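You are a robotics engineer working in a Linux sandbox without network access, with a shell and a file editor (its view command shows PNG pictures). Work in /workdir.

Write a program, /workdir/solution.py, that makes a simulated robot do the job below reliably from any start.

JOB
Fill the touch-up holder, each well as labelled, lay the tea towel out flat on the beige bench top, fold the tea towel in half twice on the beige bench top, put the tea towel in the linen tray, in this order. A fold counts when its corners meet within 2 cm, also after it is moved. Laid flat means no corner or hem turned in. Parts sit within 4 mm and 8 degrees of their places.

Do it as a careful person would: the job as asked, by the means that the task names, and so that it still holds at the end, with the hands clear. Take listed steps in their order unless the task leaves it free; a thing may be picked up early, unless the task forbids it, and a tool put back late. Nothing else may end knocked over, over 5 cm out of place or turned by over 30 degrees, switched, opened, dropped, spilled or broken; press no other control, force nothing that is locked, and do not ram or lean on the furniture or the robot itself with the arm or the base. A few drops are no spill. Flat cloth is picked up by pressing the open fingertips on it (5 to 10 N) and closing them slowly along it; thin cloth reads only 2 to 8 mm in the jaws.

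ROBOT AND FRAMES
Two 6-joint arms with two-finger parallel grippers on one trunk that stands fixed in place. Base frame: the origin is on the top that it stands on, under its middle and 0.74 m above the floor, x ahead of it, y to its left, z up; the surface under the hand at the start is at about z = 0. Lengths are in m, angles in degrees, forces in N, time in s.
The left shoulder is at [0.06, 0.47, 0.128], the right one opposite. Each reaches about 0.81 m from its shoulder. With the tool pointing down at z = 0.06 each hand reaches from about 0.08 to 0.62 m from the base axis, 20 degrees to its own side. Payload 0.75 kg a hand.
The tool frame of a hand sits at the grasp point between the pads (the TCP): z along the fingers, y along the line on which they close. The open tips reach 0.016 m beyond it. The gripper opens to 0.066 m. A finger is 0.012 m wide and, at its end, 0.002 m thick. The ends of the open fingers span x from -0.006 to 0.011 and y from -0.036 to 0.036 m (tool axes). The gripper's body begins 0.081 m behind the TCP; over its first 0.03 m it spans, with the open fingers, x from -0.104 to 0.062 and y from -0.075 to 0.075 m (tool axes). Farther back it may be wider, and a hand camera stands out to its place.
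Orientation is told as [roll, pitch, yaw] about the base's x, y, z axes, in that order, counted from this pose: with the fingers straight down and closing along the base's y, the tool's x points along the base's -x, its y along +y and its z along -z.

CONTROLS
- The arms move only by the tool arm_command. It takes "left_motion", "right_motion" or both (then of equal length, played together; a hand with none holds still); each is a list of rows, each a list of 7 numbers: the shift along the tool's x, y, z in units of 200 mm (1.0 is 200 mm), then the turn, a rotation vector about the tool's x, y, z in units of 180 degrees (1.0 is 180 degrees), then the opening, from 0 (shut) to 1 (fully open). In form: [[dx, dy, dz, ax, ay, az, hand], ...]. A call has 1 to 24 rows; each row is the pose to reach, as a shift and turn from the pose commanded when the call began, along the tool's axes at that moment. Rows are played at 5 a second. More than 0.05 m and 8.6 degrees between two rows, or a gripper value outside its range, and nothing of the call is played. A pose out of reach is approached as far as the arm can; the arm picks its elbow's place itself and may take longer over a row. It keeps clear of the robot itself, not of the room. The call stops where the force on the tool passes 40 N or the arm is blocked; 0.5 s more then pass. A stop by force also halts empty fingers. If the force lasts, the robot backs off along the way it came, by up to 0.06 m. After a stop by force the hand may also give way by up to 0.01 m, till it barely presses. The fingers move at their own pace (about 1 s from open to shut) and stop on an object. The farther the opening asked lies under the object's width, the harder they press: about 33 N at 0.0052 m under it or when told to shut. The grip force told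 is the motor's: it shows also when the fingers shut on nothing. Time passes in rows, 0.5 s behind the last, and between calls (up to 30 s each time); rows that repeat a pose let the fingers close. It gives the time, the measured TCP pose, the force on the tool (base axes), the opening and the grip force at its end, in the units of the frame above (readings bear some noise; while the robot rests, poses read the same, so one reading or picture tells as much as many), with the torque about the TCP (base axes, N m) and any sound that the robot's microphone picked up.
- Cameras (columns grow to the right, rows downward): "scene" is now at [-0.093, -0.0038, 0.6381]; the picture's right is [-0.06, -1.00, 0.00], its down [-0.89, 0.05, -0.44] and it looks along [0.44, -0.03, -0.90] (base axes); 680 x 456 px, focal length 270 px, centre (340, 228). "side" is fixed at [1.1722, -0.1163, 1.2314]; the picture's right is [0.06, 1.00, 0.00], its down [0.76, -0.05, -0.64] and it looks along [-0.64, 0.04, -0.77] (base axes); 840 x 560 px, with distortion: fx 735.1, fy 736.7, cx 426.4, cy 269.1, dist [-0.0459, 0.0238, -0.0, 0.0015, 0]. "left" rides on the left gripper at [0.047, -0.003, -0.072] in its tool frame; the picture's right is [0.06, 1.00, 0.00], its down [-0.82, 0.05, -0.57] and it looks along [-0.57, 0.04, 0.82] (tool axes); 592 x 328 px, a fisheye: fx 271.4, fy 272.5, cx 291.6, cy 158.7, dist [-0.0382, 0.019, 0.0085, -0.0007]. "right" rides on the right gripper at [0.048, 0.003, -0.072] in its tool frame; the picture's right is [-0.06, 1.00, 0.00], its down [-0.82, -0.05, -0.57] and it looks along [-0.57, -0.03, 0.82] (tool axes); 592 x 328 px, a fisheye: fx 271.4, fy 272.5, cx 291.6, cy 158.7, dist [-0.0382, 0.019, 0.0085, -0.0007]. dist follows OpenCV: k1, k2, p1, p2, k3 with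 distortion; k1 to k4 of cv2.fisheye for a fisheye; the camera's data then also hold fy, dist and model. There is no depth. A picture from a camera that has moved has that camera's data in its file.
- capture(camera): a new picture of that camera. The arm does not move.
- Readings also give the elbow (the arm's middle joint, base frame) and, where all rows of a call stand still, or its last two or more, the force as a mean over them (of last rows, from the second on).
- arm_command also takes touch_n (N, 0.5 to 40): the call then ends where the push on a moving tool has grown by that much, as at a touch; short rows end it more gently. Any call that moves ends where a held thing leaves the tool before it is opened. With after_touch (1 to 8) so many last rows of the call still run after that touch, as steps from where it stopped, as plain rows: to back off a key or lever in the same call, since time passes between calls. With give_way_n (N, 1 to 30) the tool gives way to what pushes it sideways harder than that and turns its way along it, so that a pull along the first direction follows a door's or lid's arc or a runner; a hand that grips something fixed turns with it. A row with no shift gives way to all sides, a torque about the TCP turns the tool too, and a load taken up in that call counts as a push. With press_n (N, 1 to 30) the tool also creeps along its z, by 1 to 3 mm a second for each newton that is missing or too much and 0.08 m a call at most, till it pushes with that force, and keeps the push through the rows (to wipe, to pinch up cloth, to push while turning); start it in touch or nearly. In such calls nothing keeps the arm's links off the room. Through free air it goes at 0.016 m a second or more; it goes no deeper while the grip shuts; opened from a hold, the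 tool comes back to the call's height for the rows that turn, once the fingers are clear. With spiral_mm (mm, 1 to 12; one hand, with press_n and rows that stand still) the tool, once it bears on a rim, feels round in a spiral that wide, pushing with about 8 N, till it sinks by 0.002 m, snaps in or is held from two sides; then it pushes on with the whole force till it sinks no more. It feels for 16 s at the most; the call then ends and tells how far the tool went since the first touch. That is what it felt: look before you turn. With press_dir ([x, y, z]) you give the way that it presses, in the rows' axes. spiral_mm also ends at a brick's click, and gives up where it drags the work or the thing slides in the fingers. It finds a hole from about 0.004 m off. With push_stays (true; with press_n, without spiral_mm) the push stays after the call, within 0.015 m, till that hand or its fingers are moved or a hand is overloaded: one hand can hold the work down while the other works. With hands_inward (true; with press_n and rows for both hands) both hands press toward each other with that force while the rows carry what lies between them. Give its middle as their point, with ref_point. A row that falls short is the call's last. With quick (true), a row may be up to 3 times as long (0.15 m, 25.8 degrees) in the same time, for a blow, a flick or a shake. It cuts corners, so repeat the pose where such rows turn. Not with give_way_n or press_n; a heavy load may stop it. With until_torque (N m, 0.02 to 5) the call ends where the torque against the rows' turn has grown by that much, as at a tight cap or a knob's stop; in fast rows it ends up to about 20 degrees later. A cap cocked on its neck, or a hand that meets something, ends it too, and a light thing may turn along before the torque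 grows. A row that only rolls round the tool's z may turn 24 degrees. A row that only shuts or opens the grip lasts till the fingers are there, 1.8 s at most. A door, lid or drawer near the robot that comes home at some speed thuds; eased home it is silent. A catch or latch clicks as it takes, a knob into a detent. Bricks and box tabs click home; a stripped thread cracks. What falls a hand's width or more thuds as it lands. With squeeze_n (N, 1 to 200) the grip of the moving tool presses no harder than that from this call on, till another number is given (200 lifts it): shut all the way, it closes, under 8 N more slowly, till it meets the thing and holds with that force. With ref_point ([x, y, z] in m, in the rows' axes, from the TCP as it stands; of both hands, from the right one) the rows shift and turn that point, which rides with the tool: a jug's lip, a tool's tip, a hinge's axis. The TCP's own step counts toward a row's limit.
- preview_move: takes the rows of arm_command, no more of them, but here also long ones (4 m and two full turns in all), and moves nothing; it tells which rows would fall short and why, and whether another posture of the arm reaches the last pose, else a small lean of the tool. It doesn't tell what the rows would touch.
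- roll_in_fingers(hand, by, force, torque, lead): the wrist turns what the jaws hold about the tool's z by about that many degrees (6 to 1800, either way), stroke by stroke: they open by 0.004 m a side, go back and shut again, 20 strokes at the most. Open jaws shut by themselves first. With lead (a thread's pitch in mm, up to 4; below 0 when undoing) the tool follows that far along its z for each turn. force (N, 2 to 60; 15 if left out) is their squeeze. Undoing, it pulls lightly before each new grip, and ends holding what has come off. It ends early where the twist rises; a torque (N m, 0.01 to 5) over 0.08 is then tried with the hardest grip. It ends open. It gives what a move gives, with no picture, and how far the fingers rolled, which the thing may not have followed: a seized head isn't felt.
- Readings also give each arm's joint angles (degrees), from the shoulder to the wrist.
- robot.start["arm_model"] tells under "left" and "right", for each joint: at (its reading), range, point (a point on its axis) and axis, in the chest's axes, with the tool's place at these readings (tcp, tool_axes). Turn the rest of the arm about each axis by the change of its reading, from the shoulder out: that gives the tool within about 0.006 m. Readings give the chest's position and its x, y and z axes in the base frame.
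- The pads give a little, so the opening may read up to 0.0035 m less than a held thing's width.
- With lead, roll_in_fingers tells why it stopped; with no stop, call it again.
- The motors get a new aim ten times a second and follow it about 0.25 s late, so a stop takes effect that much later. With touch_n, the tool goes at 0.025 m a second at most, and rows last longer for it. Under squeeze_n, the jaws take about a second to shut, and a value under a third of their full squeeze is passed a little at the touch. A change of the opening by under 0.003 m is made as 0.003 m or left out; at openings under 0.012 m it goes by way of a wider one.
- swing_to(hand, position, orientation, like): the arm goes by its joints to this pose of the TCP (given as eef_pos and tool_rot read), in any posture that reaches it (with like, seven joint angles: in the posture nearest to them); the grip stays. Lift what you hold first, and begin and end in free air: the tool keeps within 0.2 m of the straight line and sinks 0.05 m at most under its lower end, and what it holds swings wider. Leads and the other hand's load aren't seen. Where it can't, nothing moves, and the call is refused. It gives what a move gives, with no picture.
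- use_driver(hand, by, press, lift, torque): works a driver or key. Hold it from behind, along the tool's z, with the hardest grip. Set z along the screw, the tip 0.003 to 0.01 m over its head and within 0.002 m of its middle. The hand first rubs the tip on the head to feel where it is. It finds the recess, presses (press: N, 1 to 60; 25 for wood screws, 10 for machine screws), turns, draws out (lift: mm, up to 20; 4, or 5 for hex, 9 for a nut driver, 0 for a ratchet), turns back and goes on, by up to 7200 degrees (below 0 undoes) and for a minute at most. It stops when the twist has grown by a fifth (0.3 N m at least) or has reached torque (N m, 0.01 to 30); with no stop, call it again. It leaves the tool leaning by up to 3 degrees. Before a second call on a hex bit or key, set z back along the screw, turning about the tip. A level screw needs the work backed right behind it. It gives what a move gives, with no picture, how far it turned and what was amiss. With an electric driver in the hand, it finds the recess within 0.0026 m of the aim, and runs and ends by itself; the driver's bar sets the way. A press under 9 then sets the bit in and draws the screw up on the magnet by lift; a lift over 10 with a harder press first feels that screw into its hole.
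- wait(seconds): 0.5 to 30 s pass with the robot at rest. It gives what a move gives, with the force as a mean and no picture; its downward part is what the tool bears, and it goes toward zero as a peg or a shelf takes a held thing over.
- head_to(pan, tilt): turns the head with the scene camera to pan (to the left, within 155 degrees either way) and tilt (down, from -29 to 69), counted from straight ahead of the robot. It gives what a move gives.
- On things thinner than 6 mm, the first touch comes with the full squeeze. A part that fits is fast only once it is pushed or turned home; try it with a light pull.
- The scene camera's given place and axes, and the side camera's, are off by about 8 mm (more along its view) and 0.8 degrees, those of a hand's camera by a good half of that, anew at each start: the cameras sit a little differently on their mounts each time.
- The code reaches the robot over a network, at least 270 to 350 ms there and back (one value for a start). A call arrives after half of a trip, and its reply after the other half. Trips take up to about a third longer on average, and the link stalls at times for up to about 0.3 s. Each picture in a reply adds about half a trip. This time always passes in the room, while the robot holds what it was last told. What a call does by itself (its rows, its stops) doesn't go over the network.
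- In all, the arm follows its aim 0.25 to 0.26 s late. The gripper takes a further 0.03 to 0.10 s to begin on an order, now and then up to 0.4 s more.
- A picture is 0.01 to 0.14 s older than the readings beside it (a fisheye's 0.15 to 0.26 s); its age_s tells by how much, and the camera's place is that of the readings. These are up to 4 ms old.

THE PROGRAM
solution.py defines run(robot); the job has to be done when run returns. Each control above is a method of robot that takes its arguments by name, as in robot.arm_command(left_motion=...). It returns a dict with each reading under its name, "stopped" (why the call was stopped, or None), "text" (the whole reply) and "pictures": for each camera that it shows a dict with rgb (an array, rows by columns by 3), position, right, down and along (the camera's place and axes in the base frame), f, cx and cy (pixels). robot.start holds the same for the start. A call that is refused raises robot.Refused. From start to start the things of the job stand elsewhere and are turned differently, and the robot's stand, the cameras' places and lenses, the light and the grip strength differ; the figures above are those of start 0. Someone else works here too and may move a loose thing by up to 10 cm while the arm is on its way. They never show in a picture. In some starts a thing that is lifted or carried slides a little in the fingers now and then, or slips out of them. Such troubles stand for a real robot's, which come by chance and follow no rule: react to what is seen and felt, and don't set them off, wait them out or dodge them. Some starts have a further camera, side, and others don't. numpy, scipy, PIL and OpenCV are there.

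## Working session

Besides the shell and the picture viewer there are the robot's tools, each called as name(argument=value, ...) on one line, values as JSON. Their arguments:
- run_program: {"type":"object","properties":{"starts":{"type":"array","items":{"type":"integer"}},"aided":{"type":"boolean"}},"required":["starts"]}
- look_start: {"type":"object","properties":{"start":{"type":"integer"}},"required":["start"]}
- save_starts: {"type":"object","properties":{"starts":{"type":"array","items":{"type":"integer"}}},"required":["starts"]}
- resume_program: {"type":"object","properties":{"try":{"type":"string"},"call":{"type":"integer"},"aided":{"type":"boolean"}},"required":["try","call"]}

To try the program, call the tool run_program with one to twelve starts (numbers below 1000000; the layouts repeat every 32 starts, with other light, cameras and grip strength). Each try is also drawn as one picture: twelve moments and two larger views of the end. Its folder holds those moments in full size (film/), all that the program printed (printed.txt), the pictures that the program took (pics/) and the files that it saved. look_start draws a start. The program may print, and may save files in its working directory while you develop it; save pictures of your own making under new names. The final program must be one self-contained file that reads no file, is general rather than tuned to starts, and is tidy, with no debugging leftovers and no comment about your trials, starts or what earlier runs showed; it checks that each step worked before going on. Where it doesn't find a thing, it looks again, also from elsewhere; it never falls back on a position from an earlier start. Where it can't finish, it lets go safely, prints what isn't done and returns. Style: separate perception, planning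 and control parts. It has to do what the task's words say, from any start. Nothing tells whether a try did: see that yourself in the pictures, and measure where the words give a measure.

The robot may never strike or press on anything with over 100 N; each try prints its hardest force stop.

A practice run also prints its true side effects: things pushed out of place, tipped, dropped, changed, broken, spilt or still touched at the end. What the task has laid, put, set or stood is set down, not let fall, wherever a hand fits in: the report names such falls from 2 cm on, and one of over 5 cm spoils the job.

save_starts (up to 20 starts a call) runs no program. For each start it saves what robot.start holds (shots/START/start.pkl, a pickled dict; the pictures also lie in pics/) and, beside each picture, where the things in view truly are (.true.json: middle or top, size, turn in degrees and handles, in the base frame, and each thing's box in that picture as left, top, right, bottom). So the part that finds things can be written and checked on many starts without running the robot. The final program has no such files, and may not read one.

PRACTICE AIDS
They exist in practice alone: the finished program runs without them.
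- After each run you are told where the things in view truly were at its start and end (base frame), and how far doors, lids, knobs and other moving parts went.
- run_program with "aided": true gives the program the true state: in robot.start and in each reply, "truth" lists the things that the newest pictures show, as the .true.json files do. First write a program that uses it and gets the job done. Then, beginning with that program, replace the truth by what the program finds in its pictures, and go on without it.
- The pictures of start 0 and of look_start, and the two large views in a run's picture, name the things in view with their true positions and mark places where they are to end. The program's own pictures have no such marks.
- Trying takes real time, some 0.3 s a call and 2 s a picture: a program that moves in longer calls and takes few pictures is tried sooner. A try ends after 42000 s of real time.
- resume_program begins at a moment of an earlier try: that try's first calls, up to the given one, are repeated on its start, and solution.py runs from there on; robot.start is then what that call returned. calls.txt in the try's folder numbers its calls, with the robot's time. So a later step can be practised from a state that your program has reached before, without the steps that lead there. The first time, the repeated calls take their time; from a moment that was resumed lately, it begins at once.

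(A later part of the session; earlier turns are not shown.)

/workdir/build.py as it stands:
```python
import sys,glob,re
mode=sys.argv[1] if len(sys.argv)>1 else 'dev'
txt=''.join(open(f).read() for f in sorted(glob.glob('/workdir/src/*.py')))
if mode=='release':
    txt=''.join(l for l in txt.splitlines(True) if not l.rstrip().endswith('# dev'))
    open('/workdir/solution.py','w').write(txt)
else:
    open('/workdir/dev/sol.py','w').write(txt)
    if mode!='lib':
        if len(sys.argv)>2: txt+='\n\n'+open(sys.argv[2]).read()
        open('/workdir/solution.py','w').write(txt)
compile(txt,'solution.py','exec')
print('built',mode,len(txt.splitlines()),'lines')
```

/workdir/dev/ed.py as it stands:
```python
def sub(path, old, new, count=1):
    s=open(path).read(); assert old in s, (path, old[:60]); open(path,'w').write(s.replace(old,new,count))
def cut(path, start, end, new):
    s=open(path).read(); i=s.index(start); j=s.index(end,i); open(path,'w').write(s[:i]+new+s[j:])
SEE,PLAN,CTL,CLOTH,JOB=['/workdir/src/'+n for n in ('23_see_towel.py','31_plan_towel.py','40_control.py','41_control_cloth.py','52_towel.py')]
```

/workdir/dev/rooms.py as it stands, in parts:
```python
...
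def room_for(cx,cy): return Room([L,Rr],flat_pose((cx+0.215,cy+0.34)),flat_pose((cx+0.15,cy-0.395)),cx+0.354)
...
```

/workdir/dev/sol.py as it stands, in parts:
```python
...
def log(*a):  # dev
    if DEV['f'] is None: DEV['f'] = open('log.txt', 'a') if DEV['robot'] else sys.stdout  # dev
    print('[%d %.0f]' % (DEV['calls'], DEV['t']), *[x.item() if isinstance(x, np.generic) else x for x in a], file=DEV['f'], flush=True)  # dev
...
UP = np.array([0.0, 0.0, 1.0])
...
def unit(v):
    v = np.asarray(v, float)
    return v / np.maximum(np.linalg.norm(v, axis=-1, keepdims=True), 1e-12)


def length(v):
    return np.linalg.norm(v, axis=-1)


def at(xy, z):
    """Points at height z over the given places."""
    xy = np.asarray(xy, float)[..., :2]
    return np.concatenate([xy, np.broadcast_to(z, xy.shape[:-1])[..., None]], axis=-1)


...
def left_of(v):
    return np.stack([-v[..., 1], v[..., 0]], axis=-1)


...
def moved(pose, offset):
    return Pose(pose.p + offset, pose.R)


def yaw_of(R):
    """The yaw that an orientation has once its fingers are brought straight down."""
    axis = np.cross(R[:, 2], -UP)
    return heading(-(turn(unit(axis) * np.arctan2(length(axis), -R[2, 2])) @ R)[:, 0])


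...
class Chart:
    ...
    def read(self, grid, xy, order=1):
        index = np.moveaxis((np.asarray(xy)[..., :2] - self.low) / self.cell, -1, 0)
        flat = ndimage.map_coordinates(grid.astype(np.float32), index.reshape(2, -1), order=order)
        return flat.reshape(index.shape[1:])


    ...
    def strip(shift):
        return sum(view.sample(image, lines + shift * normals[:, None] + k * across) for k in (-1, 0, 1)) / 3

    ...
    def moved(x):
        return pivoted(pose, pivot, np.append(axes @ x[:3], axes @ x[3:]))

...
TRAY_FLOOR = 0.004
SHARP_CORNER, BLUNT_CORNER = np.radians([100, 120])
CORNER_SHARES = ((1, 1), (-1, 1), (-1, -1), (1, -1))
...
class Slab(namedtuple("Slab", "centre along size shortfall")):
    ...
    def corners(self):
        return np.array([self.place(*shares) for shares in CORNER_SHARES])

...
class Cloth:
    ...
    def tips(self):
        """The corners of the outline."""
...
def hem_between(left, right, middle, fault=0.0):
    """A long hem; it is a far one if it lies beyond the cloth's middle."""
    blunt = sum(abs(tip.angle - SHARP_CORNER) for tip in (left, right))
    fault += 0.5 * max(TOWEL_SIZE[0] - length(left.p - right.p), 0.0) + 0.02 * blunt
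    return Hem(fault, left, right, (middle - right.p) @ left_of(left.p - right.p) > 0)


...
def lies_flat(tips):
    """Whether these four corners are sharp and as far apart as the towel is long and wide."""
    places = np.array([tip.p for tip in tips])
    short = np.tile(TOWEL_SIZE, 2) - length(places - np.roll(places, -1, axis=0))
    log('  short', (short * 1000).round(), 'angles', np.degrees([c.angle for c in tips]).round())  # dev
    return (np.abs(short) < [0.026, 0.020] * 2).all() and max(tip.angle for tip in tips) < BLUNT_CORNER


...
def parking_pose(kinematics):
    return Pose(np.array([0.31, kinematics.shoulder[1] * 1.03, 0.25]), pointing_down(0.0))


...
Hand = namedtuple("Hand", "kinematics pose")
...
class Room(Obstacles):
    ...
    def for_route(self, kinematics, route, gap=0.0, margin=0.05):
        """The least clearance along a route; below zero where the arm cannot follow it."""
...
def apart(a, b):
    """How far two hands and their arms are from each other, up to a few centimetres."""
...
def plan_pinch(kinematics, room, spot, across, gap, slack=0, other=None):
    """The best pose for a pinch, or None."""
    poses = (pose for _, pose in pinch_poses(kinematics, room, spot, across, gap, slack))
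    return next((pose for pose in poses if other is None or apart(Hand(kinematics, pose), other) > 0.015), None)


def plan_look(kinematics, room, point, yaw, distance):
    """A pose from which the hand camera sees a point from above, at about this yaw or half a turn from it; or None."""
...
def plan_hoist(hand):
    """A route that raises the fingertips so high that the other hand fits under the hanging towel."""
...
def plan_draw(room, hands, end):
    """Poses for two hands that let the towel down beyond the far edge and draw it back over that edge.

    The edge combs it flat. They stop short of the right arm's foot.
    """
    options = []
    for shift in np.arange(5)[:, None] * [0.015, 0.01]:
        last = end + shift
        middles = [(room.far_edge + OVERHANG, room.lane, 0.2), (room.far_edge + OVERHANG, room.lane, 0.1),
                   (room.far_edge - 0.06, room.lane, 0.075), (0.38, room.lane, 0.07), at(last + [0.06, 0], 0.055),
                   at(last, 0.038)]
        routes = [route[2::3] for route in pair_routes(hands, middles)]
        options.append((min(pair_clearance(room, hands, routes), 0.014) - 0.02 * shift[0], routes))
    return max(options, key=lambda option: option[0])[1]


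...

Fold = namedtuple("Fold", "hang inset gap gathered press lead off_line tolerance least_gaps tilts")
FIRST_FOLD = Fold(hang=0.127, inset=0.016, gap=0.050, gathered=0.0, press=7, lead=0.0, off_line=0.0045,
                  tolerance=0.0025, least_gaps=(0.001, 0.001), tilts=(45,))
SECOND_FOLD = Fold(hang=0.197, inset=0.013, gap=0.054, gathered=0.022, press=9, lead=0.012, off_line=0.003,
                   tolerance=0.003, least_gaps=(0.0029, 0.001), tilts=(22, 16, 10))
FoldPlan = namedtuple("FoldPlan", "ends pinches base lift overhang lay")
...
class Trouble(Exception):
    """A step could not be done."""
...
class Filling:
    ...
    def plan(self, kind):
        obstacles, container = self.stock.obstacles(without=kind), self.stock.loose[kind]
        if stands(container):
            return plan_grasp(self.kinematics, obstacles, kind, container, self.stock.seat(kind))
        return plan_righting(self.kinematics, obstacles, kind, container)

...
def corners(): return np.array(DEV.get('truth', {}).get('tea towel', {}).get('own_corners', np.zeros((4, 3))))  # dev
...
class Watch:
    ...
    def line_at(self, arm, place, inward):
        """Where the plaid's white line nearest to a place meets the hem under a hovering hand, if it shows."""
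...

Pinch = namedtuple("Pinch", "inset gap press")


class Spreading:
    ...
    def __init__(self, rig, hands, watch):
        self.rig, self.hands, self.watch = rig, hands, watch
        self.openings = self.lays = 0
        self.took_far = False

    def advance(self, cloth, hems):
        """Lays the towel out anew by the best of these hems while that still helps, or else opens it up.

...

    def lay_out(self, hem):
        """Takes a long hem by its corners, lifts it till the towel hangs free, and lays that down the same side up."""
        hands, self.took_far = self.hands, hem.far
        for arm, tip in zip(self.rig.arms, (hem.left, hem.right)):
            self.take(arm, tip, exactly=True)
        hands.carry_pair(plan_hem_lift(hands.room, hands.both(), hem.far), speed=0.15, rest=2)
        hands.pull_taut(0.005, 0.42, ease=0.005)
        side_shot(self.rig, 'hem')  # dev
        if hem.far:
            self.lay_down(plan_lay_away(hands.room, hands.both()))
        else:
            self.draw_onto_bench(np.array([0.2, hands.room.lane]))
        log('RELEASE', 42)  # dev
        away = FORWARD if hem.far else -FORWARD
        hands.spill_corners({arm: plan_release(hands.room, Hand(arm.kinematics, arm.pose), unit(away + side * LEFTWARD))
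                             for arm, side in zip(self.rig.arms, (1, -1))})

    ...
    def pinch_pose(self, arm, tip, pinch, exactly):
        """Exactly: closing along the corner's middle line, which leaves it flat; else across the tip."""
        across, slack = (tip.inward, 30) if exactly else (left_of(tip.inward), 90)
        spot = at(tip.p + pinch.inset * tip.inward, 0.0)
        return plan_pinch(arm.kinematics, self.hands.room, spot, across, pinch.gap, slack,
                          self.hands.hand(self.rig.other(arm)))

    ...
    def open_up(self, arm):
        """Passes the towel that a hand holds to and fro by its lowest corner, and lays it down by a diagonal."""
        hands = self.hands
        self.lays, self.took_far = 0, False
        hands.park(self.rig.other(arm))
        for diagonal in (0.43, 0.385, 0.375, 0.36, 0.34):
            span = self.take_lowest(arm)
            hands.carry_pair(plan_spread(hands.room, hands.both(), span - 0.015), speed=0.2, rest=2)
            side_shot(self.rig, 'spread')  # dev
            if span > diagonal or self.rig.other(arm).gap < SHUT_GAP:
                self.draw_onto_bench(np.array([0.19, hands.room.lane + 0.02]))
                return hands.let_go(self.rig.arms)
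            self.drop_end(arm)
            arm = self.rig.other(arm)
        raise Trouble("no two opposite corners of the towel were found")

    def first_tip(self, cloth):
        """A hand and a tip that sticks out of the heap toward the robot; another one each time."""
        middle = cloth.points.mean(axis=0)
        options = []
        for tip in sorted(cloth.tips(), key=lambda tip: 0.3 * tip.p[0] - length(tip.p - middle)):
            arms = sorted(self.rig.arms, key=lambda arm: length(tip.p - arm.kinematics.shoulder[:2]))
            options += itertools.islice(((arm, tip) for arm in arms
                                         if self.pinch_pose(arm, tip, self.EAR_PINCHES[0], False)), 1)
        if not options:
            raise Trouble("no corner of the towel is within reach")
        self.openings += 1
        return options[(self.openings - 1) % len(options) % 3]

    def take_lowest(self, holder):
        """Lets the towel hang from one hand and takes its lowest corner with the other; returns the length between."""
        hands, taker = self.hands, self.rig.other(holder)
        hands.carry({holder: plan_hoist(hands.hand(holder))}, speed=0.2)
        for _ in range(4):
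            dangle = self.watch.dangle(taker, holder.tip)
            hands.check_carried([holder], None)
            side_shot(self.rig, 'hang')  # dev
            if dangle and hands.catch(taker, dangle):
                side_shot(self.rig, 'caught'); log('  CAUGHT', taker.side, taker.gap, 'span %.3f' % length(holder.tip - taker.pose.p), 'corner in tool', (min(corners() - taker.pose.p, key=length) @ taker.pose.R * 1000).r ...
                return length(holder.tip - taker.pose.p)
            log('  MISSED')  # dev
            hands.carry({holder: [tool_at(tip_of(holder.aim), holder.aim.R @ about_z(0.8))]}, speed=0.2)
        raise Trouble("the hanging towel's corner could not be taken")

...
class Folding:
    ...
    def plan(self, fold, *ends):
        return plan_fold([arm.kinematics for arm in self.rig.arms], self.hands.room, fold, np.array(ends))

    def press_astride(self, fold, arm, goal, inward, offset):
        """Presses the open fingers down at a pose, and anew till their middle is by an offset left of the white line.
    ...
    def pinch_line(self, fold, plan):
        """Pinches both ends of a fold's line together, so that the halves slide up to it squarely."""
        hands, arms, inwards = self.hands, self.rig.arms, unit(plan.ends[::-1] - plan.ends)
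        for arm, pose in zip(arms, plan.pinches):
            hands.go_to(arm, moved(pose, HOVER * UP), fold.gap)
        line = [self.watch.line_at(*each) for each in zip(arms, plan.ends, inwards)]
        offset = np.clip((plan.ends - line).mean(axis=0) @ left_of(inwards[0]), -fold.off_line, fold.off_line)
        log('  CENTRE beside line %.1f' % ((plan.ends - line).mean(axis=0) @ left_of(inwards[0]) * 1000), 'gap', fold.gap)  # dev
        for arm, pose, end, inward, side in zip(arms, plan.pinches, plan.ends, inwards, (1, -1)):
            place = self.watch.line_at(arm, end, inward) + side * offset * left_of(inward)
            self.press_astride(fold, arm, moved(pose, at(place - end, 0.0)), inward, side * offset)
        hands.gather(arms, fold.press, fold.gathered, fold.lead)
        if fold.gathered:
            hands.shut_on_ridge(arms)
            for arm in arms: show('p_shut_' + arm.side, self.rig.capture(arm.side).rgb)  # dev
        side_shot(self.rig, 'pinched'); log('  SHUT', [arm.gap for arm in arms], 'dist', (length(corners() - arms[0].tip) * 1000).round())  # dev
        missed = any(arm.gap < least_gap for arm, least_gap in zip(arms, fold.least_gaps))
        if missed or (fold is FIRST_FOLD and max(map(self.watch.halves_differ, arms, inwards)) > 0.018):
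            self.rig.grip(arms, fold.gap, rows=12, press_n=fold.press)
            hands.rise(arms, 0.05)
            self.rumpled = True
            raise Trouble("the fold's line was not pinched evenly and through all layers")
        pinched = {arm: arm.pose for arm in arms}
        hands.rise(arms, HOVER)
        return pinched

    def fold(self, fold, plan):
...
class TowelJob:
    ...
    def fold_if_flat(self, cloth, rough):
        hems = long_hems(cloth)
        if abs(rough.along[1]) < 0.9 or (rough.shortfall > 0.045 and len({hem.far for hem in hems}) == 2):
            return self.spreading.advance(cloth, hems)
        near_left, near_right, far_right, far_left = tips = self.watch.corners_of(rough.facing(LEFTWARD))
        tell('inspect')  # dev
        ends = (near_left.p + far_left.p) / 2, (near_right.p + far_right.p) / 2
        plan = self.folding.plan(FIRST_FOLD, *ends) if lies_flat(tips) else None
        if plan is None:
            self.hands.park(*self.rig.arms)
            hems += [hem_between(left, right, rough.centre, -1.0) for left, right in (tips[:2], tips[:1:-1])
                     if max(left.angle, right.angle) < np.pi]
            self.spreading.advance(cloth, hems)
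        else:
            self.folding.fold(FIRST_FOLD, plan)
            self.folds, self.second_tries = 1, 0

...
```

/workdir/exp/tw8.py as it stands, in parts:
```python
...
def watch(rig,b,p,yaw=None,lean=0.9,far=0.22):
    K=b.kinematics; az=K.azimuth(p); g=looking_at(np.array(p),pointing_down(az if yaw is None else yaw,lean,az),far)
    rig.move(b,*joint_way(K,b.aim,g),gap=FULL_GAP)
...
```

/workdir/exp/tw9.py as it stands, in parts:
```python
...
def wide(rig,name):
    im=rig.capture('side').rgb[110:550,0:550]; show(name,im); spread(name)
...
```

View /workdir/tmp/a.png

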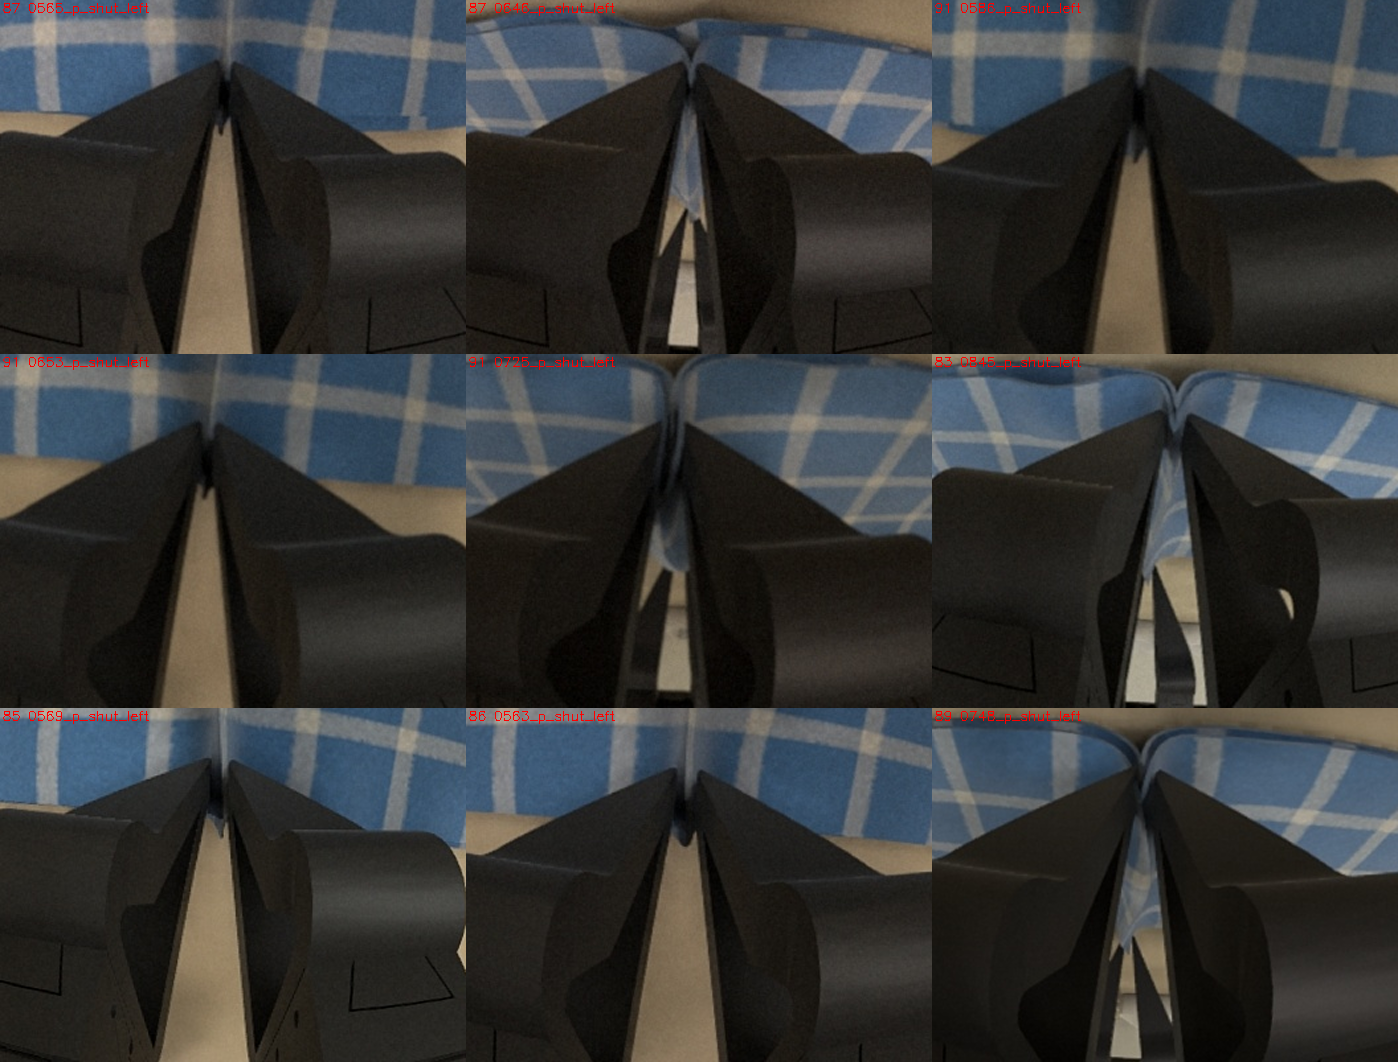

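```bash
cd /workdir/dev; cat > f3.py <<'E'
import re,glob,sys,numpy as np,ast
def arr(s): return np.array([float(x) for x in s.split()])
rows=[]
for d in sorted(sum((glob.glob('/workdir/runs/'+a) for a in sys.argv[1:]),[])):
    try: L=open(d+'/log.txt').read().split('\n')
    except: continue
    ease=[];strip=None;n=0;var=''
    for l in L:
        m=re.match(r'\[(\d+) (\d+)\] +(.*)',l)
        if not m: continue
        s=m[3]
        if s.startswith('strip TRUE'): strip=np.array(ast.literal_eval(re.search(r'\[\[.*\]\]',s)[0])); ease=[];n+=1
        if s.startswith('VARIANT'): var=s[:150]
        if s.startswith('CENTRE'): cen=s[19:]
        if s.startswith('pinched TRUE'): pin=np.array(ast.literal_eval(re.search(r'\[\[.*\]\]',s)[0]))
        if s.startswith('level left'): lev=arr(re.search(r'at \[(.*)\]',s)[1])*1000; lv=s.split(' at ')[0].split()[-1]
        if s.startswith('ASTRIDE left'): al=s.split()[2]
        if s.startswith('ASTRIDE right'): ar=s.split()[2]
        if s.startswith('ease'): ease.append(arr(re.findall(r'\[([^\]]*)\]',s)[0]))
        if s.startswith('SHUT') and strip is not None and ease:
            low,up=((0,3),(1,2)) if strip[[0,3],2].sum()<strip[[1,2],2].sum() else ((1,2),(0,3))
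            sh=(strip[list(low)].mean(0)-strip[list(up)].mean(0))[:2]
            ln=lambda c,p: np.linalg.norm(c[p[0]]-c[p[1]])
            print(d[-11:],n,'low',low,'shift',sh,'len %.0f %.0f'%(ln(strip,low),ln(strip,up)),'-> %.0f %.0f'%(ln(pin,low),ln(pin,up)),'centre',cen,'astride',al,ar,s[5:].split(' dist')[0])
E
python3 f3.py '098*' '100*' '101*'; grep -h -m3 -i "variant\|Fold(" ../runs/098_start61/log.txt | cut -c1-250
```

```text
100_start57 1 low (1, 2) shift [0.5 4. ] len 417 412 -> 387 382 centre 1.9 gap 0.054 astride -0.0 -0.5 [0.0026, 0.0029]
100_start57 2 low (1, 2) shift [1.  4.5] len 421 416 -> 375 366 centre 4.4 gap 0.054 astride 1.0 -4.5 [0.005, 0.0029]
101_start83 1 low (1, 2) shift [-4.  6.] len 427 420 -> 391 381 centre 1.3 gap 0.054 astride 2.5 -2.5 [0.0046, 0.0029]
101_start85 1 low (1, 2) shift [-1.   4.5] len 429 426 -> 387 385 centre 0.0 gap 0.054 astride 2.5 0.0 [0.0042, 0.0029]
101_start86 1 low (1, 2) shift [-3.5  0.5] len 428 421 -> 387 382 centre 0.3 gap 0.054 astride 3.0 -2.8 [0.0051, 0.0031]
101_start87 1 low (0, 3) shift [5.  2.5] len 424 422 -> 398 391 centre 4.9 gap 0.054 astride 4.3 -5.5 [0.0022, 0.0016]
101_start87 2 low (0, 3) shift [6.5 2. ] len 431 426 -> 396 390 centre 6.5 gap 0.054 astride 2.5 -1.8 [0.0022, 0.0026]
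101_start89 1 low (1, 2) shift [1. 1.] len 429 429 -> 389 389 centre 3.1 gap 0.054 astride 3.5 -3.8 [0.0037, 0.003]
101_start91 1 low (0, 3) shift [5.  4.5] len 425 421 -> 404 391 centre 2.8 gap 0.054 astride 4.2 -4.3 [0.0024, 0.0036]
101_start91 2 low (0, 3) shift [4.  1.5] len 430 424 -> 400 391 centre 4.9 gap 0.054 astride 5.0 -2.2 [0.0022, 0.0027]
101_start91 3 low (0, 3) shift [4.  0.5] len 424 416 -> 377 353 centre 5.9 gap 0.054 astride 4.7 -4.8 [0.0036, 0.0032]
101_start92 1 low (1, 2) shift [0.5 1.5] len 427 419 -> 387 378 centre 4.7 gap 0.054 astride 2.3 -5.5 [0.0034, 0.002]
```

```bash
cd /workdir; grep -A30 -m2 "strip TRUE" runs/098_start61/log.txt | tail -32 | cut -c1-200; ls exp; grep -l "ease \[" runs/*/log.txt | tr '\n' ' '
```

```text
[523 948]    slide [-1.  4.  0.] [0. 1. 3.] [-0.7  6.2  0.6] [4.2 5.5 3.3]
[528 955] strip TRUE [[547, 43, 1], [540, 46, 6], [113, 39, 3], [113, 40, 1]] 01 9 32 2 03 434 12 427 02 434 13 427 open 0.5 top 0.017
[528 955]   size [433. 150.] shortfall 13
[531 964]   line left [-3.4 -1.6]
[536 972]    level left 1.59/1.29/10 0.08/-0.79/8 0.09/0.47/9 at [0.3273 0.0399 0.0048]
[537 972]   ASTRIDE left 7.7 want 3.0 by joints [3.9 3.9]
[543 981]    level left 1.60/1.14/8 0.27/-0.35/7 at [0.3227 0.042  0.0048]
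[544 981]   ASTRIDE left 5.5 want 3.0 by joints [-0.7  1.8]
[545 981]   line right [9.7 7.3]
[547 986]    stopped: stopped in row 1 (right hand): the force on the tool changed by as much as was asked; the commanded pose now lies on the row's line, as far along as the tool got
[550 990]    level right 0.49/1.64/4 0.00/-1.25/7 0.20/-0.04/10 at [ 0.3197 -0.0754  0.0034]
[551 990]   ASTRIDE right -4.0 want -3.0 by joints [-2.6  2. ]
[554 1008]    ease [321.3  44.2   0.2] [315.9 -78.2   0. ] [5.1, 1.1]
[555 1009]    ease [320.8  44.9   0.3] [315.2 -79.7   0.4] [2.7, -0.9]
[556 1010]    ease [319.8  46.    0.5] [314.5 -80.1   1.5] [0.3, -2.4]
[557 1011]    ease [318.7  47.    0.6] [314.3 -80.6   3.2] [0.3, -2.9]
[558 1012]    ease [318.1  48.3   0.9] [314.5 -80.4   3.7] [-2.6, -2.4]
[559 1013]    ease [317.6  49.1   3. ] [314.7 -80.1   4.2] [-3.0, -1.5]
[560 1016]    stopped: stopped in row 5 (right hand): the held thing left the tool; the commanded pose is now the measured one
[563 1017] TRIAL 2 {'gap': 50, 'lead': -12, 'inset': 12, 'force': 7, 'ease': 1} | 3.5 2.6 | ins 14 f 10 yaw -90 lean 25 B top [197. 192.] low [203. 192.] pairs 8 2 was 8 3
[564 1020]    stopped: stopped in row 1 (left hand): the force on the tool changed by as much as was asked; the commanded pose now lies on the row's line, as far along as the tool got
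[565 1022]    stopped: stopped in row 1 (right hand): the force on the tool changed by as much as was asked; the commanded pose now lies on the row's line, as far along as the tool got
[573 1042]    stopped: stopped in row 1 (left hand): the force on the tool changed by as much as was asked; the commanded pose now lies on the row's line, as far along as the tool got
[575 1046]    stopped: stopped in row 1 (right hand): the force on the tool changed by as much as was asked; the commanded pose now lies on the row's line, as far along as the tool got
[576 1047]    slide [ 7.  2. -1.] [3. 4. 4.] [ 3.1 -5.4  3.5] [-7.6 -7.7  0.8]
[581 1054] strip TRUE [[529, 48, 1], [524, 51, 6], [97, 47, 3], [97, 48, 1]] 01 8 32 2 03 432 12 427 02 432 13 427 open 0.51 top 0.008
[581 1054]   size [437. 147.] shortfall 12
[584 1063]   line left [-1.5  2. ]
[586 1067]    stopped: stopped in row 1 (left hand): the force on the tool changed by as much as was asked; the commanded pose now lies on the row's line, as far along as the tool got
[588 1070]    level left 0.82/1.62/2 0.39/0.40/9 at [0.3097 0.0029 0.0048]
[589 1070]   ASTRIDE left 6.3 want 3.0 by joints [3.9 8.3]
[597 1083]    level left 1.45/1.40/8 0.02/-0.59/7 0.27/0.97/11 0.11/-0.14/8 at [0.3067 0.0106 0.0046]
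cap.py
catch1.py
common.py
drop.py
e1.py
e10.py
e11.py
e12.py
e13.py
e14.py
e15.py
e16.py
e17.py
e18.py
e19.py
e2.py
e20.py
e21.py
e22.py
e23.py
e24.py
e25.py
e26.py
e27.py
e28.py
e29.py
e3.py
e30.py
e31.py
e32.py
e33.py
e34.py
e35.py
e36.py
e37.py
e38.py
e4.py
e5.py
e6.py
e7.py
e8.py
e9.py
f2.py
f3.py
fr.py
g1.py
h1.py
pv.py
r1.py
r2.py
resume.py
s1.py
strokelib.py
tw.py
tw2.py
tw3.py
tw4.py
tw5.py
tw6.py
tw7.py
tw8.py
tw9.py
var.py
x1.py
x2.py
x3.py
x3r.py
x4.py
x5.py
x5lib.py
x6.py
x7.py
x7lib.py
x8.py
x9.py
runs/096_start57/log.txt runs/097_start57/log.txt runs/098_start61/log.txt runs/098_start62/log.txt runs/098_start64/log.txt runs/098_start66/log.txt runs/098_start68/log.txt runs/098_start69/log.txt runs/098_start70/log.txt runs/098_start71/log.txt runs/100_start57/log.txt runs/101_start83/log.txt runs/101_start85/log.txt runs/101_start86/log.txt runs/101_start87/log.txt runs/101_start89/log.txt runs/101_start91/log.txt runs/101_start92/log.txt 
```

```bash
cd /workdir/dev; cat > f4.py <<'E'
import re,glob,sys,numpy as np,ast
rows=[]
for d in sorted(sum((glob.glob('/workdir/runs/'+a) for a in sys.argv[1:]),[])):
    try: L=open(d+'/log.txt').read().split('\n')
    except: continue
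    ease=0;strip=None;n=0
    for l in L:
        m=re.match(r'\[(\d+) (\d+)\] +(.*)',l)
        if not m: continue
        s=m[3]
        if s.startswith('strip TRUE'): strip=np.array(ast.literal_eval(re.search(r'\[\[.*\]\]',s)[0])); ease=0;n+=1
        if s.startswith('ASTRIDE left'): al=s.split()[2]
        if s.startswith('ASTRIDE right'): ar=s.split()[2]
        if s.startswith('ease'): ease=1
        if s.startswith('TRIAL') and strip is not None and ease and '|' in s:
            low,up=((0,3),(1,2)) if strip[[0,3],2].sum()<strip[[1,2],2].sum() else ((1,2),(0,3))
            sh=(strip[list(low)].mean(0)-strip[list(up)].mean(0))[:2]
            v=ast.literal_eval(re.search(r'\{.*\}',s)[0])
            try: rel=float(al)-sh[0]
            except: rel=np.nan
            rows.append((v.get('lead',0),v['gap'],low,rel,d[-2:],n,sh.tolist(),al,v['force'],s.split('|')[1],re.sub(r' f \d+ yaw.* lean \d+','',s.split('|')[2]).split(' pairs')[0]))
for r in sorted(rows): print('lead %d gap %d low%s rel %.1f'%r[:4],*r[4:])
E
python3 f4.py '098*' '097*' '096*'
```

```text
lead -12 gap 50 low(0, 3) rel -4.0 61 10 [3.5, -2.5] -0.5 7  2.2 2.6   ins 10 B top [200. 187.] low [216. 189.]
lead -12 gap 50 low(0, 3) rel 2.0 61 2 [3.5, -1.0] 5.5 7  3.5 2.6   ins 14 B top [197. 192.] low [203. 192.]
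lead -12 gap 50 low(0, 3) rel 8.2 61 7 [-5.0, -4.0] 3.2 7  4.2 2.9   ins 19 B top [203. 181.] low [204. 190.]
lead -12 gap 50 low(0, 3) rel 10.0 68 3 [-4.5, -1.0] 5.5 7  2.6 2.6   ins 62 B top [207. 189.] low [206. 198.]
lead -12 gap 50 low(1, 2) rel -5.3 71 8 [7.5, -13.5] 2.2 7  2.3 3.4   ins 13 A top [199. 193.] low [217. 195.]
lead -12 gap 50 low(1, 2) rel -4.3 70 4 [9.0, -4.0] 4.7 7  4.7 2.9   ins 50 A top [181. 197.] low [197. 200.]
lead -12 gap 50 low(1, 2) rel 0.3 62 10 [3.0, -1.0] 3.3 14  3.9 2.7   ins 18 A top [192. 196.] low [195. 192.]
lead -12 gap 50 low(1, 2) rel 1.7 62 3 [2.0, 0.0] 3.7 14  2.0 3.5   ins 61 A top [204. 205.] low [212. 202.]
lead -12 gap 50 low(1, 2) rel 2.5 64 11 [-0.5, 0.5] 2.0 14  2.0 3.1   ins 61 A top [206. 204.] low [208. 206.]
lead -12 gap 50 low(1, 2) rel 2.5 66 9 [2.5, -7.0] 5.0 7  3.0 2.7   ins 64 A top [186. 178.] low [199. 185.]
lead -12 gap 50 low(1, 2) rel 3.7 66 4 [-0.5, 0.0] 3.2 7  4.3 3.2   ins 13 A top [202. 191.] low [200. 189.]
lead -12 gap 50 low(1, 2) rel 5.5 64 6 [0.0, 1.0] 5.5 7  3.7 2.7   ins 48 A top [196. 200.] low [198. 200.]
lead -12 gap 50 low(1, 2) rel 9.5 69 8 [-3.5, 3.0] 6.0 7  3.0 3.0   ins 45 A top [206. 190.] low [207. 199.]
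lead -12 gap 52 low(1, 2) rel 4.5 57 3 [0.0, 3.5] 4.5 14  4.0 2.9   ins 15 A top [194. 195.] low [197. 198.]
lead -12 gap 54 low(0, 3) rel 6.8 61 6 [-5.0, -4.0] 1.8 14  3.3 3.3   ins 59 B top [205. 182.] low [207. 191.]
lead -12 gap 54 low(1, 2) rel -5.3 70 7 [8.0, -3.0] 2.7 14  2.0 2.3   ins 61 A top [197. 206.] low [212. 210.]
lead -12 gap 54 low(1, 2) rel -1.3 64 3 [3.0, -0.5] 1.7 7  5.1 2.4   ins 11 A top [195. 192.] low [201. 192.]
lead -12 gap 54 low(1, 2) rel -0.3 66 7 [4.0, -4.5] 3.7 7  3.8 2.4   ins 12 A top [186. 175.] low [197. 183.]
lead -12 gap 54 low(1, 2) rel 0.0 71 6 [3.5, 0.5] 3.5 7  2.2 3.7   ins 61 A top [206. 200.] low [220. 208.]
lead -12 gap 54 low(1, 2) rel 0.7 70 1 [1.0, 3.5] 1.7 7  3.2 2.9   ins 12 A top [189. 192.] low [194. 194.]
lead -12 gap 54 low(1, 2) rel 3.0 62 2 [2.5, -1.0] 5.5 7  3.9 3.1   ins 19 A top [196. 196.] low [198. 193.]
lead -12 gap 54 low(1, 2) rel 3.7 64 5 [-0.5, 1.5] 3.2 14  3.7 3.1   ins 19 A top [197. 193.] low [198. 194.]
lead -12 gap 54 low(1, 2) rel 4.0 69 1 [-2.0, 3.0] 2.0 7  2.7 2.4   ins 42 A top [202. 175.] low [203. 185.]
lead -12 gap 54 low(1, 2) rel 4.5 66 5 [0.0, -0.5] 4.5 7  5.1 2.7   ins 13 A top [200. 193.] low [199. 192.]
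lead -12 gap 54 low(1, 2) rel 5.3 66 3 [-0.5, 0.0] 4.8 14  5.1 3.0   ins 14 A top [202. 196.] low [201. 195.]
lead -12 gap 54 low(1, 2) rel 7.0 71 2 [-1.5, 4.0] 5.5 14  3.6 3.4   ins 48 A top [204. 195.] low [207. 203.]
lead -12 gap 54 low(1, 2) rel 7.5 69 7 [-4.0, 3.0] 3.5 14  3.6 3.0   ins 61 A top [207. 197.] low [207. 207.]
lead 0 gap 50 low(1, 2) rel -1.3 64 2 [4.0, -1.5] 2.7 7  2.4 3.1   ins 18 A top [196. 189.] low [204. 189.]
lead 0 gap 50 low(1, 2) rel 7.5 69 3 [-3.0, 2.0] 4.5 14  3.6 3.0   ins 60 A top [209. 193.] low [210. 202.]
lead 0 gap 54 low(0, 3) rel -2.8 61 9 [4.0, -2.0] 1.2 7  1.8 2.2   ins 47 B top [204. 196.] low [213. 198.]
lead 0 gap 54 low(0, 3) rel 2.5 68 1 [-1.0, 1.0] 1.5 14  2.9 2.5   ins 44 B top [207. 183.] low [208. 191.]
lead 0 gap 54 low(1, 2) rel -5.3 71 7 [4.5, -1.0] -0.8 14  2.6 3.4   ins 11 A top [108. 245.] low [150. 258.]
lead 0 gap 54 low(1, 2) rel -2.3 62 5 [5.0, -0.5] 2.7 7  3.5 2.7   ins 18 A top [195. 194.] low [201. 189.]
lead 0 gap 54 low(1, 2) rel 1.7 64 10 [1.0, 1.5] 2.7 14  3.7 3.1   ins 18 A top [197. 191.] low [199. 193.]
lead 0 gap 54 low(1, 2) rel 4.0 64 8 [1.0, 1.0] 5.0 14  3.7 3.4   ins 63 A top [204. 204.] low [206. 204.]
lead 10 gap 50 low(1, 2) rel -2.8 70 5 [7.0, -4.0] 4.2 14  2.3 2.5   ins 49 A top [182. 201.] low [197. 205.]
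lead 10 gap 50 low(1, 2) rel -0.7 71 5 [4.5, -0.5] 3.8 14  2.0 3.0   ins 49 A top [204. 198.] low [216. 201.]
lead 10 gap 50 low(1, 2) rel 3.0 71 1 [0.0, 4.5] 3.0 7  3.6 3.1   ins 62 A top [205. 197.] low [210. 203.]
lead 10 gap 50 low(1, 2) rel 4.2 66 2 [0.0, -1.5] 4.2 14  3.8 3.2   ins 46 A top [205. 197.] low [204. 196.]
lead 10 gap 50 low(1, 2) rel 5.5 64 7 [0.5, 0.5] 6.0 7  4.1 3.1   ins 18 A top [198. 196.] low [200. 197.]
lead 10 gap 50 low(1, 2) rel 8.2 69 10 [-2.5, 1.5] 5.7 14  3.6 3.3   ins 67 A top [207. 193.] low [209. 202.]
lead 10 gap 54 low(0, 3) rel -1.5 61 1 [4.0, -1.0] 2.5 14  2.6 2.2   ins 60 B top [209. 181.] low [215. 183.]
lead 10 gap 54 low(0, 3) rel -0.8 61 11 [6.5, -5.0] 5.7 14  2.6 2.9   ins 48 B top [186. 192.] low [202. 195.]
lead 10 gap 54 low(0, 3) rel 7.5 68 4 [-4.5, -0.5] 3.0 14  3.5 2.2   ins 15 B top [186. 174.] low [196. 186.]
lead 10 gap 54 low(1, 2) rel -10.8 71 11 [10.5, -12.0] -0.3 7  0.0 2.4   ins 11 A top [187. 203.] low [212. 206.]
lead 10 gap 54 low(1, 2) rel -5.8 70 9 [11.5, -6.0] 5.7 7  2.3 3.1   ins 16 A top [192. 201.] low [215. 197.]
lead 10 gap 54 low(1, 2) rel 0.2 62 4 [5.5, -0.5] 5.7 7  3.1 3.5   ins 51 A top [201. 203.] low [207. 199.]
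lead 10 gap 54 low(1, 2) rel 0.2 62 7 [3.0, 0.5] 3.2 14  3.1 2.3   ins 45 A top [195. 200.] low [199. 196.]
lead 10 gap 54 low(1, 2) rel 6.0 70 3 [0.0, 3.5] 6.0 14  4.9 3.4   ins 19 A top [171. 197.] low [189. 200.]
lead 10 gap 54 low(1, 2) rel 8.5 69 4 [-3.5, 1.5] 5.0 7  4.5 3.0   ins 17 A top [199. 191.] low [201. 200.]
lead 10 gap 54 low(1, 2) rel 10.0 69 6 [-4.0, 3.5] 6.0 7  4.8 3.3   ins 15 A top [200. 190.] low [201. 200.]
```

```bash
cd /workdir; for d in runs/09[4-9]* runs/10*; do grep -h "CENTRE.*gap 0.05$" $d/log.txt 2>/dev/null | awk -v d=${d:5} '{printf "%s:%s ", d, $6}'; done; echo; grep -h "CENTRE" runs/08*/log.txt runs/09[0-3]*/log.txt | awk '{printf "%s/%s ", $6,$8}'; ls runs/101_start8[67]/*astride*.jpg runs/101_start8[67]/*strip*.jpg
```

```text
098_start61:-1.7 098_start62:4.7 098_start64:1.7 098_start66:5.9 098_start68:-3.5 098_start69:2.4 098_start70:-3.2 098_start71:1.4 101_start83:0.3 101_start85:2.7 101_start86:1.8 101_start87:-4.2 101_start89:1.7 101_start91:-7.2 101_start92:2.1 
1.0/0.05 3.4/0.046 8.0/0.046 4.9/0.05 10.4/0.054 7.8/0.054 10.1/0.054 7.1/0.054 12.0/0.054 4.8/0.05 3.2/0.046 -1.3/0.05 3.2/0.054 6.1/0.05 -4.4/0.046 -4.2/0.05 1.6/0.046 4.6/0.05 2.3/0.046 5.1/0.046 -3.2/0.046 -3.8/0.046 2.9/0.05 2.7/0.048 -3.7/0.048 -6.3/0.05 2.9/0.048 7.6/0.048 -2.6/0.05 1.6/0.048 -5.5/0.05 3.6/0.048 4.7/0.05 1.5/0.048 0.7/0.05 1.9/0.048 3.4/0.05 4.0/0.048 3.2/0.048 -8.3/0.05 4.3/0.048 -5.6/0.05 2.3/0.048 5.8/0.05 -0.3/0.048 4.6/0.05 1.2/0.05 1.7/0.048 -6.2/0.05 1.4/0.048 2.3/0.05 0.2/0.048 1.1/0.05 -0.7/0.048 -0.7/0.05 1.3/0.048 4.3/0.05 3.7/0.05 2.2/0.048 runs/101_start86/v0467_astride_left.jpg
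runs/101_start86/v0474_astride_right.jpg
runs/101_start86/v0534_strip.jpg
runs/101_start86/v0546_astride_left.jpg
runs/101_start86/v0552_astride_right.jpg
runs/101_start87/v0463_astride_left.jpg
runs/101_start87/v0470_astride_right.jpg
runs/101_start87/v0530_strip.jpg
runs/101_start87/v0541_astride_left.jpg
runs/101_start87/v0549_astride_left.jpg
runs/101_start87/v0555_astride_right.jpg
runs/101_start87/v0594_strip.jpg
runs/101_start87/v0605_astride_left.jpg
runs/101_start87/v0614_astride_left.jpg
runs/101_start87/v0622_astride_left.jpg
runs/101_start87/v0628_astride_right.jpg
runs/101_start87/v0636_astride_right.jpg
runs/101_start87/v0675_strip.jpg
```

```bash
cd /workdir/dev; cat rooms.py; cat ed.py; cat > t_cross.py <<'E'
from rooms import *
from sol import *
import time
for cx,cy in ((0.26,-0.07),(0.21,-0.12),(0.26,-0.12),(0.26,-0.02),(0.21,-0.07),(0.21,-0.02)):
    room=room_for(cx,cy); out=[]
    for name,k,o,x,dy,inw in (('NL',Rr,L,0.245,0.21,(1,-1)),('NL',Rr,L,0.27,0.23,(1,-1)),('NLn',Rr,L,0.13,0.21,(1,-1)),('FL',Rr,L,0.42,0.21,(-1,-1)),('NR',L,Rr,0.26,-0.21,(1,1))):
        inw=unit(np.array(inw,float)); p=np.array([x,room.lane+dy])
        pose=plan_pinch(k,room,at(p+0.03*inw,0.0),left_of(inw),0.05,90,Hand(o,parking_pose(o)))
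        if pose is None: out.append(name+' none'); continue
        look=plan_look(k,room,at(p,0.0),yaw_of(pose.R),0.2)
        route=plan_hoist(Hand(k,moved(pose,0.03*UP)))
        out.append('%s lean %.0f look %d hoist %.3f apart %.3f'%(name,np.degrees(np.arccos(-pose.R[2,2])),look is not None,room.for_route(k,route),min(apart(Hand(k,q),Hand(o,parking_pose(o))) for q in route+([look] if look else []))))
    print(cx,cy,'lane %.3f'%room.lane,' | '.join(out))
E
cd ..; python3 build.py lib; cd dev; python3 t_cross.py
```

```text
from util import *
L,Rr=Kinematics('left'),Kinematics('right')
def room_for(cx,cy): return Room([L,Rr],flat_pose((cx+0.215,cy+0.34)),flat_pose((cx+0.15,cy-0.395)),cx+0.354)
LAY=[(0.26,-0.07),(0.21,-0.12),(0.26,-0.12),(0.26,-0.02),(0.21,-0.07),(0.21,-0.02)]
def sub(path, old, new, count=1):
    s=open(path).read(); assert old in s, (path, old[:60]); open(path,'w').write(s.replace(old,new,count))
def cut(path, start, end, new):
    s=open(path).read(); i=s.index(start); j=s.index(end,i); open(path,'w').write(s[:i]+new+s[j:])
SEE,PLAN,CTL,CLOTH,JOB=['/workdir/src/'+n for n in ('23_see_towel.py','31_plan_towel.py','40_control.py','41_control_cloth.py','52_towel.py')]
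built lib 3302 lines
0.26 -0.07 lane -0.088 NL lean 20 look 1 hoist 0.106 apart 0.060 | NL lean 25 look 1 hoist 0.086 apart 0.060 | NLn lean 0 look 1 hoist 0.067 apart 0.060 | FL lean 25 look 1 hoist 0.078 apart 0.060 | NR none
0.21 -0.12 lane -0.138 NL lean 0 look 1 hoist 0.062 apart 0.060 | NL lean 10 look 1 hoist 0.047 apart 0.060 | NLn lean 0 look 1 hoist 0.043 apart 0.060 | FL lean 15 look 1 hoist 0.058 apart 0.060 | NR none
0.26 -0.12 lane -0.138 NL lean 0 look 1 hoist 0.097 apart 0.060 | NL lean 10 look 1 hoist 0.075 apart 0.060 | NLn lean 0 look 1 hoist 0.043 apart 0.060 | FL lean 15 look 1 hoist 0.066 apart 0.060 | NR none
0.26 -0.02 lane -0.038 NL lean 35 look 1 hoist 0.101 apart 0.060 | NL lean 35 look 1 hoist 0.087 apart 0.060 | NLn lean 25 look 1 hoist 0.054 apart 0.060 | FL lean 35 look 1 hoist 0.070 apart 0.060 | NR none
0.21 -0.07 lane -0.088 NL lean 20 look 1 hoist 0.078 apart 0.060 | NL lean 25 look 1 hoist 0.060 apart 0.060 | NLn lean 0 look 1 hoist 0.067 apart 0.060 | FL lean 25 look 1 hoist 0.074 apart 0.060 | NR none
0.21 -0.02 lane -0.038 NL lean 35 look 1 hoist 0.078 apart 0.060 | NL lean 35 look 1 hoist 0.061 apart 0.060 | NLn lean 25 look 1 hoist 0.054 apart 0.060 | FL lean 35 look 1 hoist 0.070 apart 0.060 | NR none
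```

```bash
cd /workdir/dev; cat > e_1.py <<'E'
from ed import *
sub(SEE,"SHARP_CORNER, BLUNT_CORNER = np.radians([100, 120])","SHARP_CORNER, BLUNT_CORNER, TUCKED_CORNER = np.radians([100, 127, 140])")
sub(SEE,'''    """Whether these four corners are sharp and as far apart as the towel is long and wide."""''',
'''    """Whether these four corners are sharp and as far apart as the towel is long and wide.

    A ripple shortens one hem a little, while a hem that is turned in shortens two.
    """''')
sub(SEE,'''    return (np.abs(short) < [0.026, 0.020] * 2).all() and max(tip.angle for tip in tips) < BLUNT_CORNER''',
'''    opposite = np.abs(short).reshape(2, 2)
    full_size = (opposite < [0.040, 0.027]).all() and (opposite.mean(axis=0) < [0.026, 0.020]).all()
    return full_size and max(tip.angle for tip in tips) < BLUNT_CORNER''')
sub(PLAN,"                   at(last, 0.038)]","                   at(last, 0.034)]")
sub(PLAN,'"hang inset gap gathered press lead off_line tolerance least_gaps tilts"','"hang inset gap gathered press lead off_line drift tolerance least_gaps tilts"')
sub(PLAN,'''lead=0.0, off_line=0.0045,
                  tolerance=0.0025,''','''lead=0.0, off_line=(0.0045, 0.0045),
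                  drift=(0.0, 0.0), tolerance=0.0025,''')
sub(PLAN,'''lead=0.012, off_line=0.003,
                   tolerance=0.003,''','''lead=0.012, off_line=(0.005, 0.003),
                   drift=(0.0022, 0.0), tolerance=0.003,''')
sub(JOB,'''        offset = np.clip((plan.ends - line).mean(axis=0) @ left_of(inwards[0]), -fold.off_line, fold.off_line)
''','''        off_line = (plan.ends - line).mean(axis=0) @ left_of(inwards[0])
        offsets = (np.sign(off_line) * np.minimum(abs(off_line), fold.off_line) + fold.drift) * [1, -1]
''')
sub(JOB,'''        for arm, pose, end, inward, side in zip(arms, plan.pinches, plan.ends, inwards, (1, -1)):
            place = self.watch.line_at(arm, end, inward) + side * offset * left_of(inward)
            self.press_astride(fold, arm, moved(pose, at(place - end, 0.0)), inward, side * offset)
''','''        for arm, pose, end, inward, offset in zip(arms, plan.pinches, plan.ends, inwards, offsets):
            place = self.watch.line_at(arm, end, inward) + offset * left_of(inward)
            self.press_astride(fold, arm, moved(pose, at(place - end, 0.0)), inward, offset)
''')
sub(JOB,'''        self.took_far = False

''','''        self.took_far = False
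        self.tucked = set()

''')
sub(JOB,'''    def lay_out(self, hem):
''','''    def mend(self, cloth, hems, tips):
        """Goes on with a towel that is nearly flat, given its near and then its far corners.

        Only the bench's edge opens a near corner that stays tucked in while it hangs, so the towel is then turned.
        """
        tucked = {index for index, tip in enumerate(tips[:2]) if tip.angle > TUCKED_CORNER}
        stuck, self.tucked = self.took_far and tucked & self.tucked, tucked
        exact = [hem_between(left, right, cloth.points.mean(axis=0), -1.0) for left, right in (tips[:2], tips[:1:-1])
                 if max(left.angle, right.angle) < np.pi]
        if stuck: log('TROUBLE tucked')  # dev
        self.advance(cloth, [] if stuck else hems + exact)

    def lay_out(self, hem):
''')
sub(JOB,"        self.lays, self.took_far = 0, False\n","        self.lays, self.took_far, self.tucked = 0, False, set()\n")
cut(JOB,"    def first_tip(self, cloth):","    def take_lowest(",'''    def first_tip(self, cloth):
        """A hand and a tip that sticks out toward the robot; of a heap, another one each time.

        A towel that lies spread is taken from the other side, which turns it round.
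        """
        def within_reach(option):
            return self.pinch_pose(*option, self.EAR_PINCHES[0], False)

        middle = cloth.points.mean(axis=0)
        options = []
        for tip in sorted(cloth.tips(), key=lambda tip: 0.3 * tip.p[0] - length(tip.p - middle)):
            nearer, other = sorted(self.rig.arms, key=lambda arm: length(tip.p - arm.kinematics.shoulder[:2]))
            if cloth.area > SPREAD_AREA and within_reach((other, tip)):
                return other, tip
            options += itertools.islice(filter(within_reach, [(nearer, tip), (other, tip)]), 1)
        if not options:
            raise Trouble("no corner of the towel is within reach")
        self.openings += 1
        return options[(self.openings - 1) % len(options) % 3]

''')
sub(JOB,'''Pinch = namedtuple("Pinch", "inset gap press")
''','''SPREAD_AREA = 0.105
Pinch = namedtuple("Pinch", "inset gap press")
''')
sub(JOB,'''        if abs(rough.along[1]) < 0.9 or (rough.shortfall > 0.045 and len({hem.far for hem in hems}) == 2):
''','''        plain_fault = rough.shortfall > 0.045 and len({hem.far for hem in hems}) == 2
        if plain_fault or abs(rough.along[1]) < 0.9 or (hems and cloth.area < 0.09):
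''')
sub(JOB,'''            hems += [hem_between(left, right, rough.centre, -1.0) for left, right in (tips[:2], tips[:1:-1])
                     if max(left.angle, right.angle) < np.pi]
            self.spreading.advance(cloth, hems)
''','''            self.spreading.mend(cloth, hems, tips)
''')
E
python3 e_1.py; cd ..; for d in runs/098* runs/101*; do grep -h -A1 "STEP folds 0" $d/log.txt | grep -v "^--" | paste - - | sed -E 's/.*open ([0-9.]+) .*size (\[[^]]*\]) shortfall ([0-9]+) area ([0-9.]+).*/\1 \4/' ; done | sort -n | awk '{printf "%s:%s ", $1,$2}' | fold -w 200 | tail -8
```

```text
5:0.033 0.25:0.036 0.26:0.039 0.27:0.036 0.28:0.036 0.39:0.050 0.45:0.059 0.47:0.062 0.49:0.063 0.5:0.061 0.52:0.064 0.53:0.068 0.55:0.069 0.55:0.069 0.56:0.068 0.56:0.068 0.56:0.071 0.56:0.071 0.57:0
.069 0.57:0.072 0.57:0.072 0.57:0.075 0.58:0.070 0.58:0.071 0.58:0.072 0.58:0.072 0.58:0.073 0.58:0.073 0.58:0.074 0.58:0.074 0.58:0.076 0.59:0.073 0.59:0.073 0.59:0.073 0.59:0.074 0.59:0.074 0.59:0.0
74 0.59:0.075 0.6:0.072 0.6:0.073 0.6:0.076 0.61:0.077 0.62:0.078 0.63:0.084 0.64:0.079 0.65:0.081 0.65:0.085 0.7:0.090 0.71:0.090 0.72:0.096 0.73:0.092 0.74:0.098 0.74:0.102 0.75:0.095 0.76:0.099 0.7
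7:0.102 0.78:0.101 0.79:0.100 0.79:0.103 0.79:0.104 0.79:0.107 0.79:0.107 0.81:0.106 0.83:0.108 0.83:0.110 0.84:0.108 0.84:0.110 0.84:0.110 0.84:0.113 0.85:0.109 0.85:0.109 0.85:0.110 0.85:0.112 0.85:
0.112 0.85:0.112 0.85:0.116 0.86:0.112 0.86:0.113 0.86:0.113 0.88:0.116 0.88:0.117 0.88:0.120 0.89:0.117 0.9:0.113 0.9:0.117 0.9:0.123 0.91:0.119 0.91:0.119 0.91:0.120 0.92:0.119 0.92:0.121 0.92:0.122
 0.94:0.122 0.95:0.120 0.95:0.122 0.95:0.127 0.96:0.120 0.96:0.124 0.96:0.126 0.96:0.126 0.96:0.127 0.96:0.127 0.96:0.129 0.97:0.123 0.97:0.125 0.97:0.126 0.97:0.126 0.97:0.126 0.97:0.127 0.97:0.127 0
.97:0.128 0.97:0.128 0.97:0.129 0.97:0.130 0.98:0.124 0.98:0.127 0.98:0.128 0.98:0.128 0.98:0.128 0.98:0.129 0.98:0.129 0.98:0.130 0.98:0.130 0.98:0.130 0.98:0.130 0.98:0.130 0.98:0.130 0.98:0.130 0.9
8:0.132 0.98:0.134 0.99:0.123 0.99:0.128 0.99:0.129 0.99:0.129 0.99:0.130 0.99:0.131 0.99:0.131 0.99:0.131 1.0:0.129 1.0:0.130 1.0:0.131 1.0:0.132 
```

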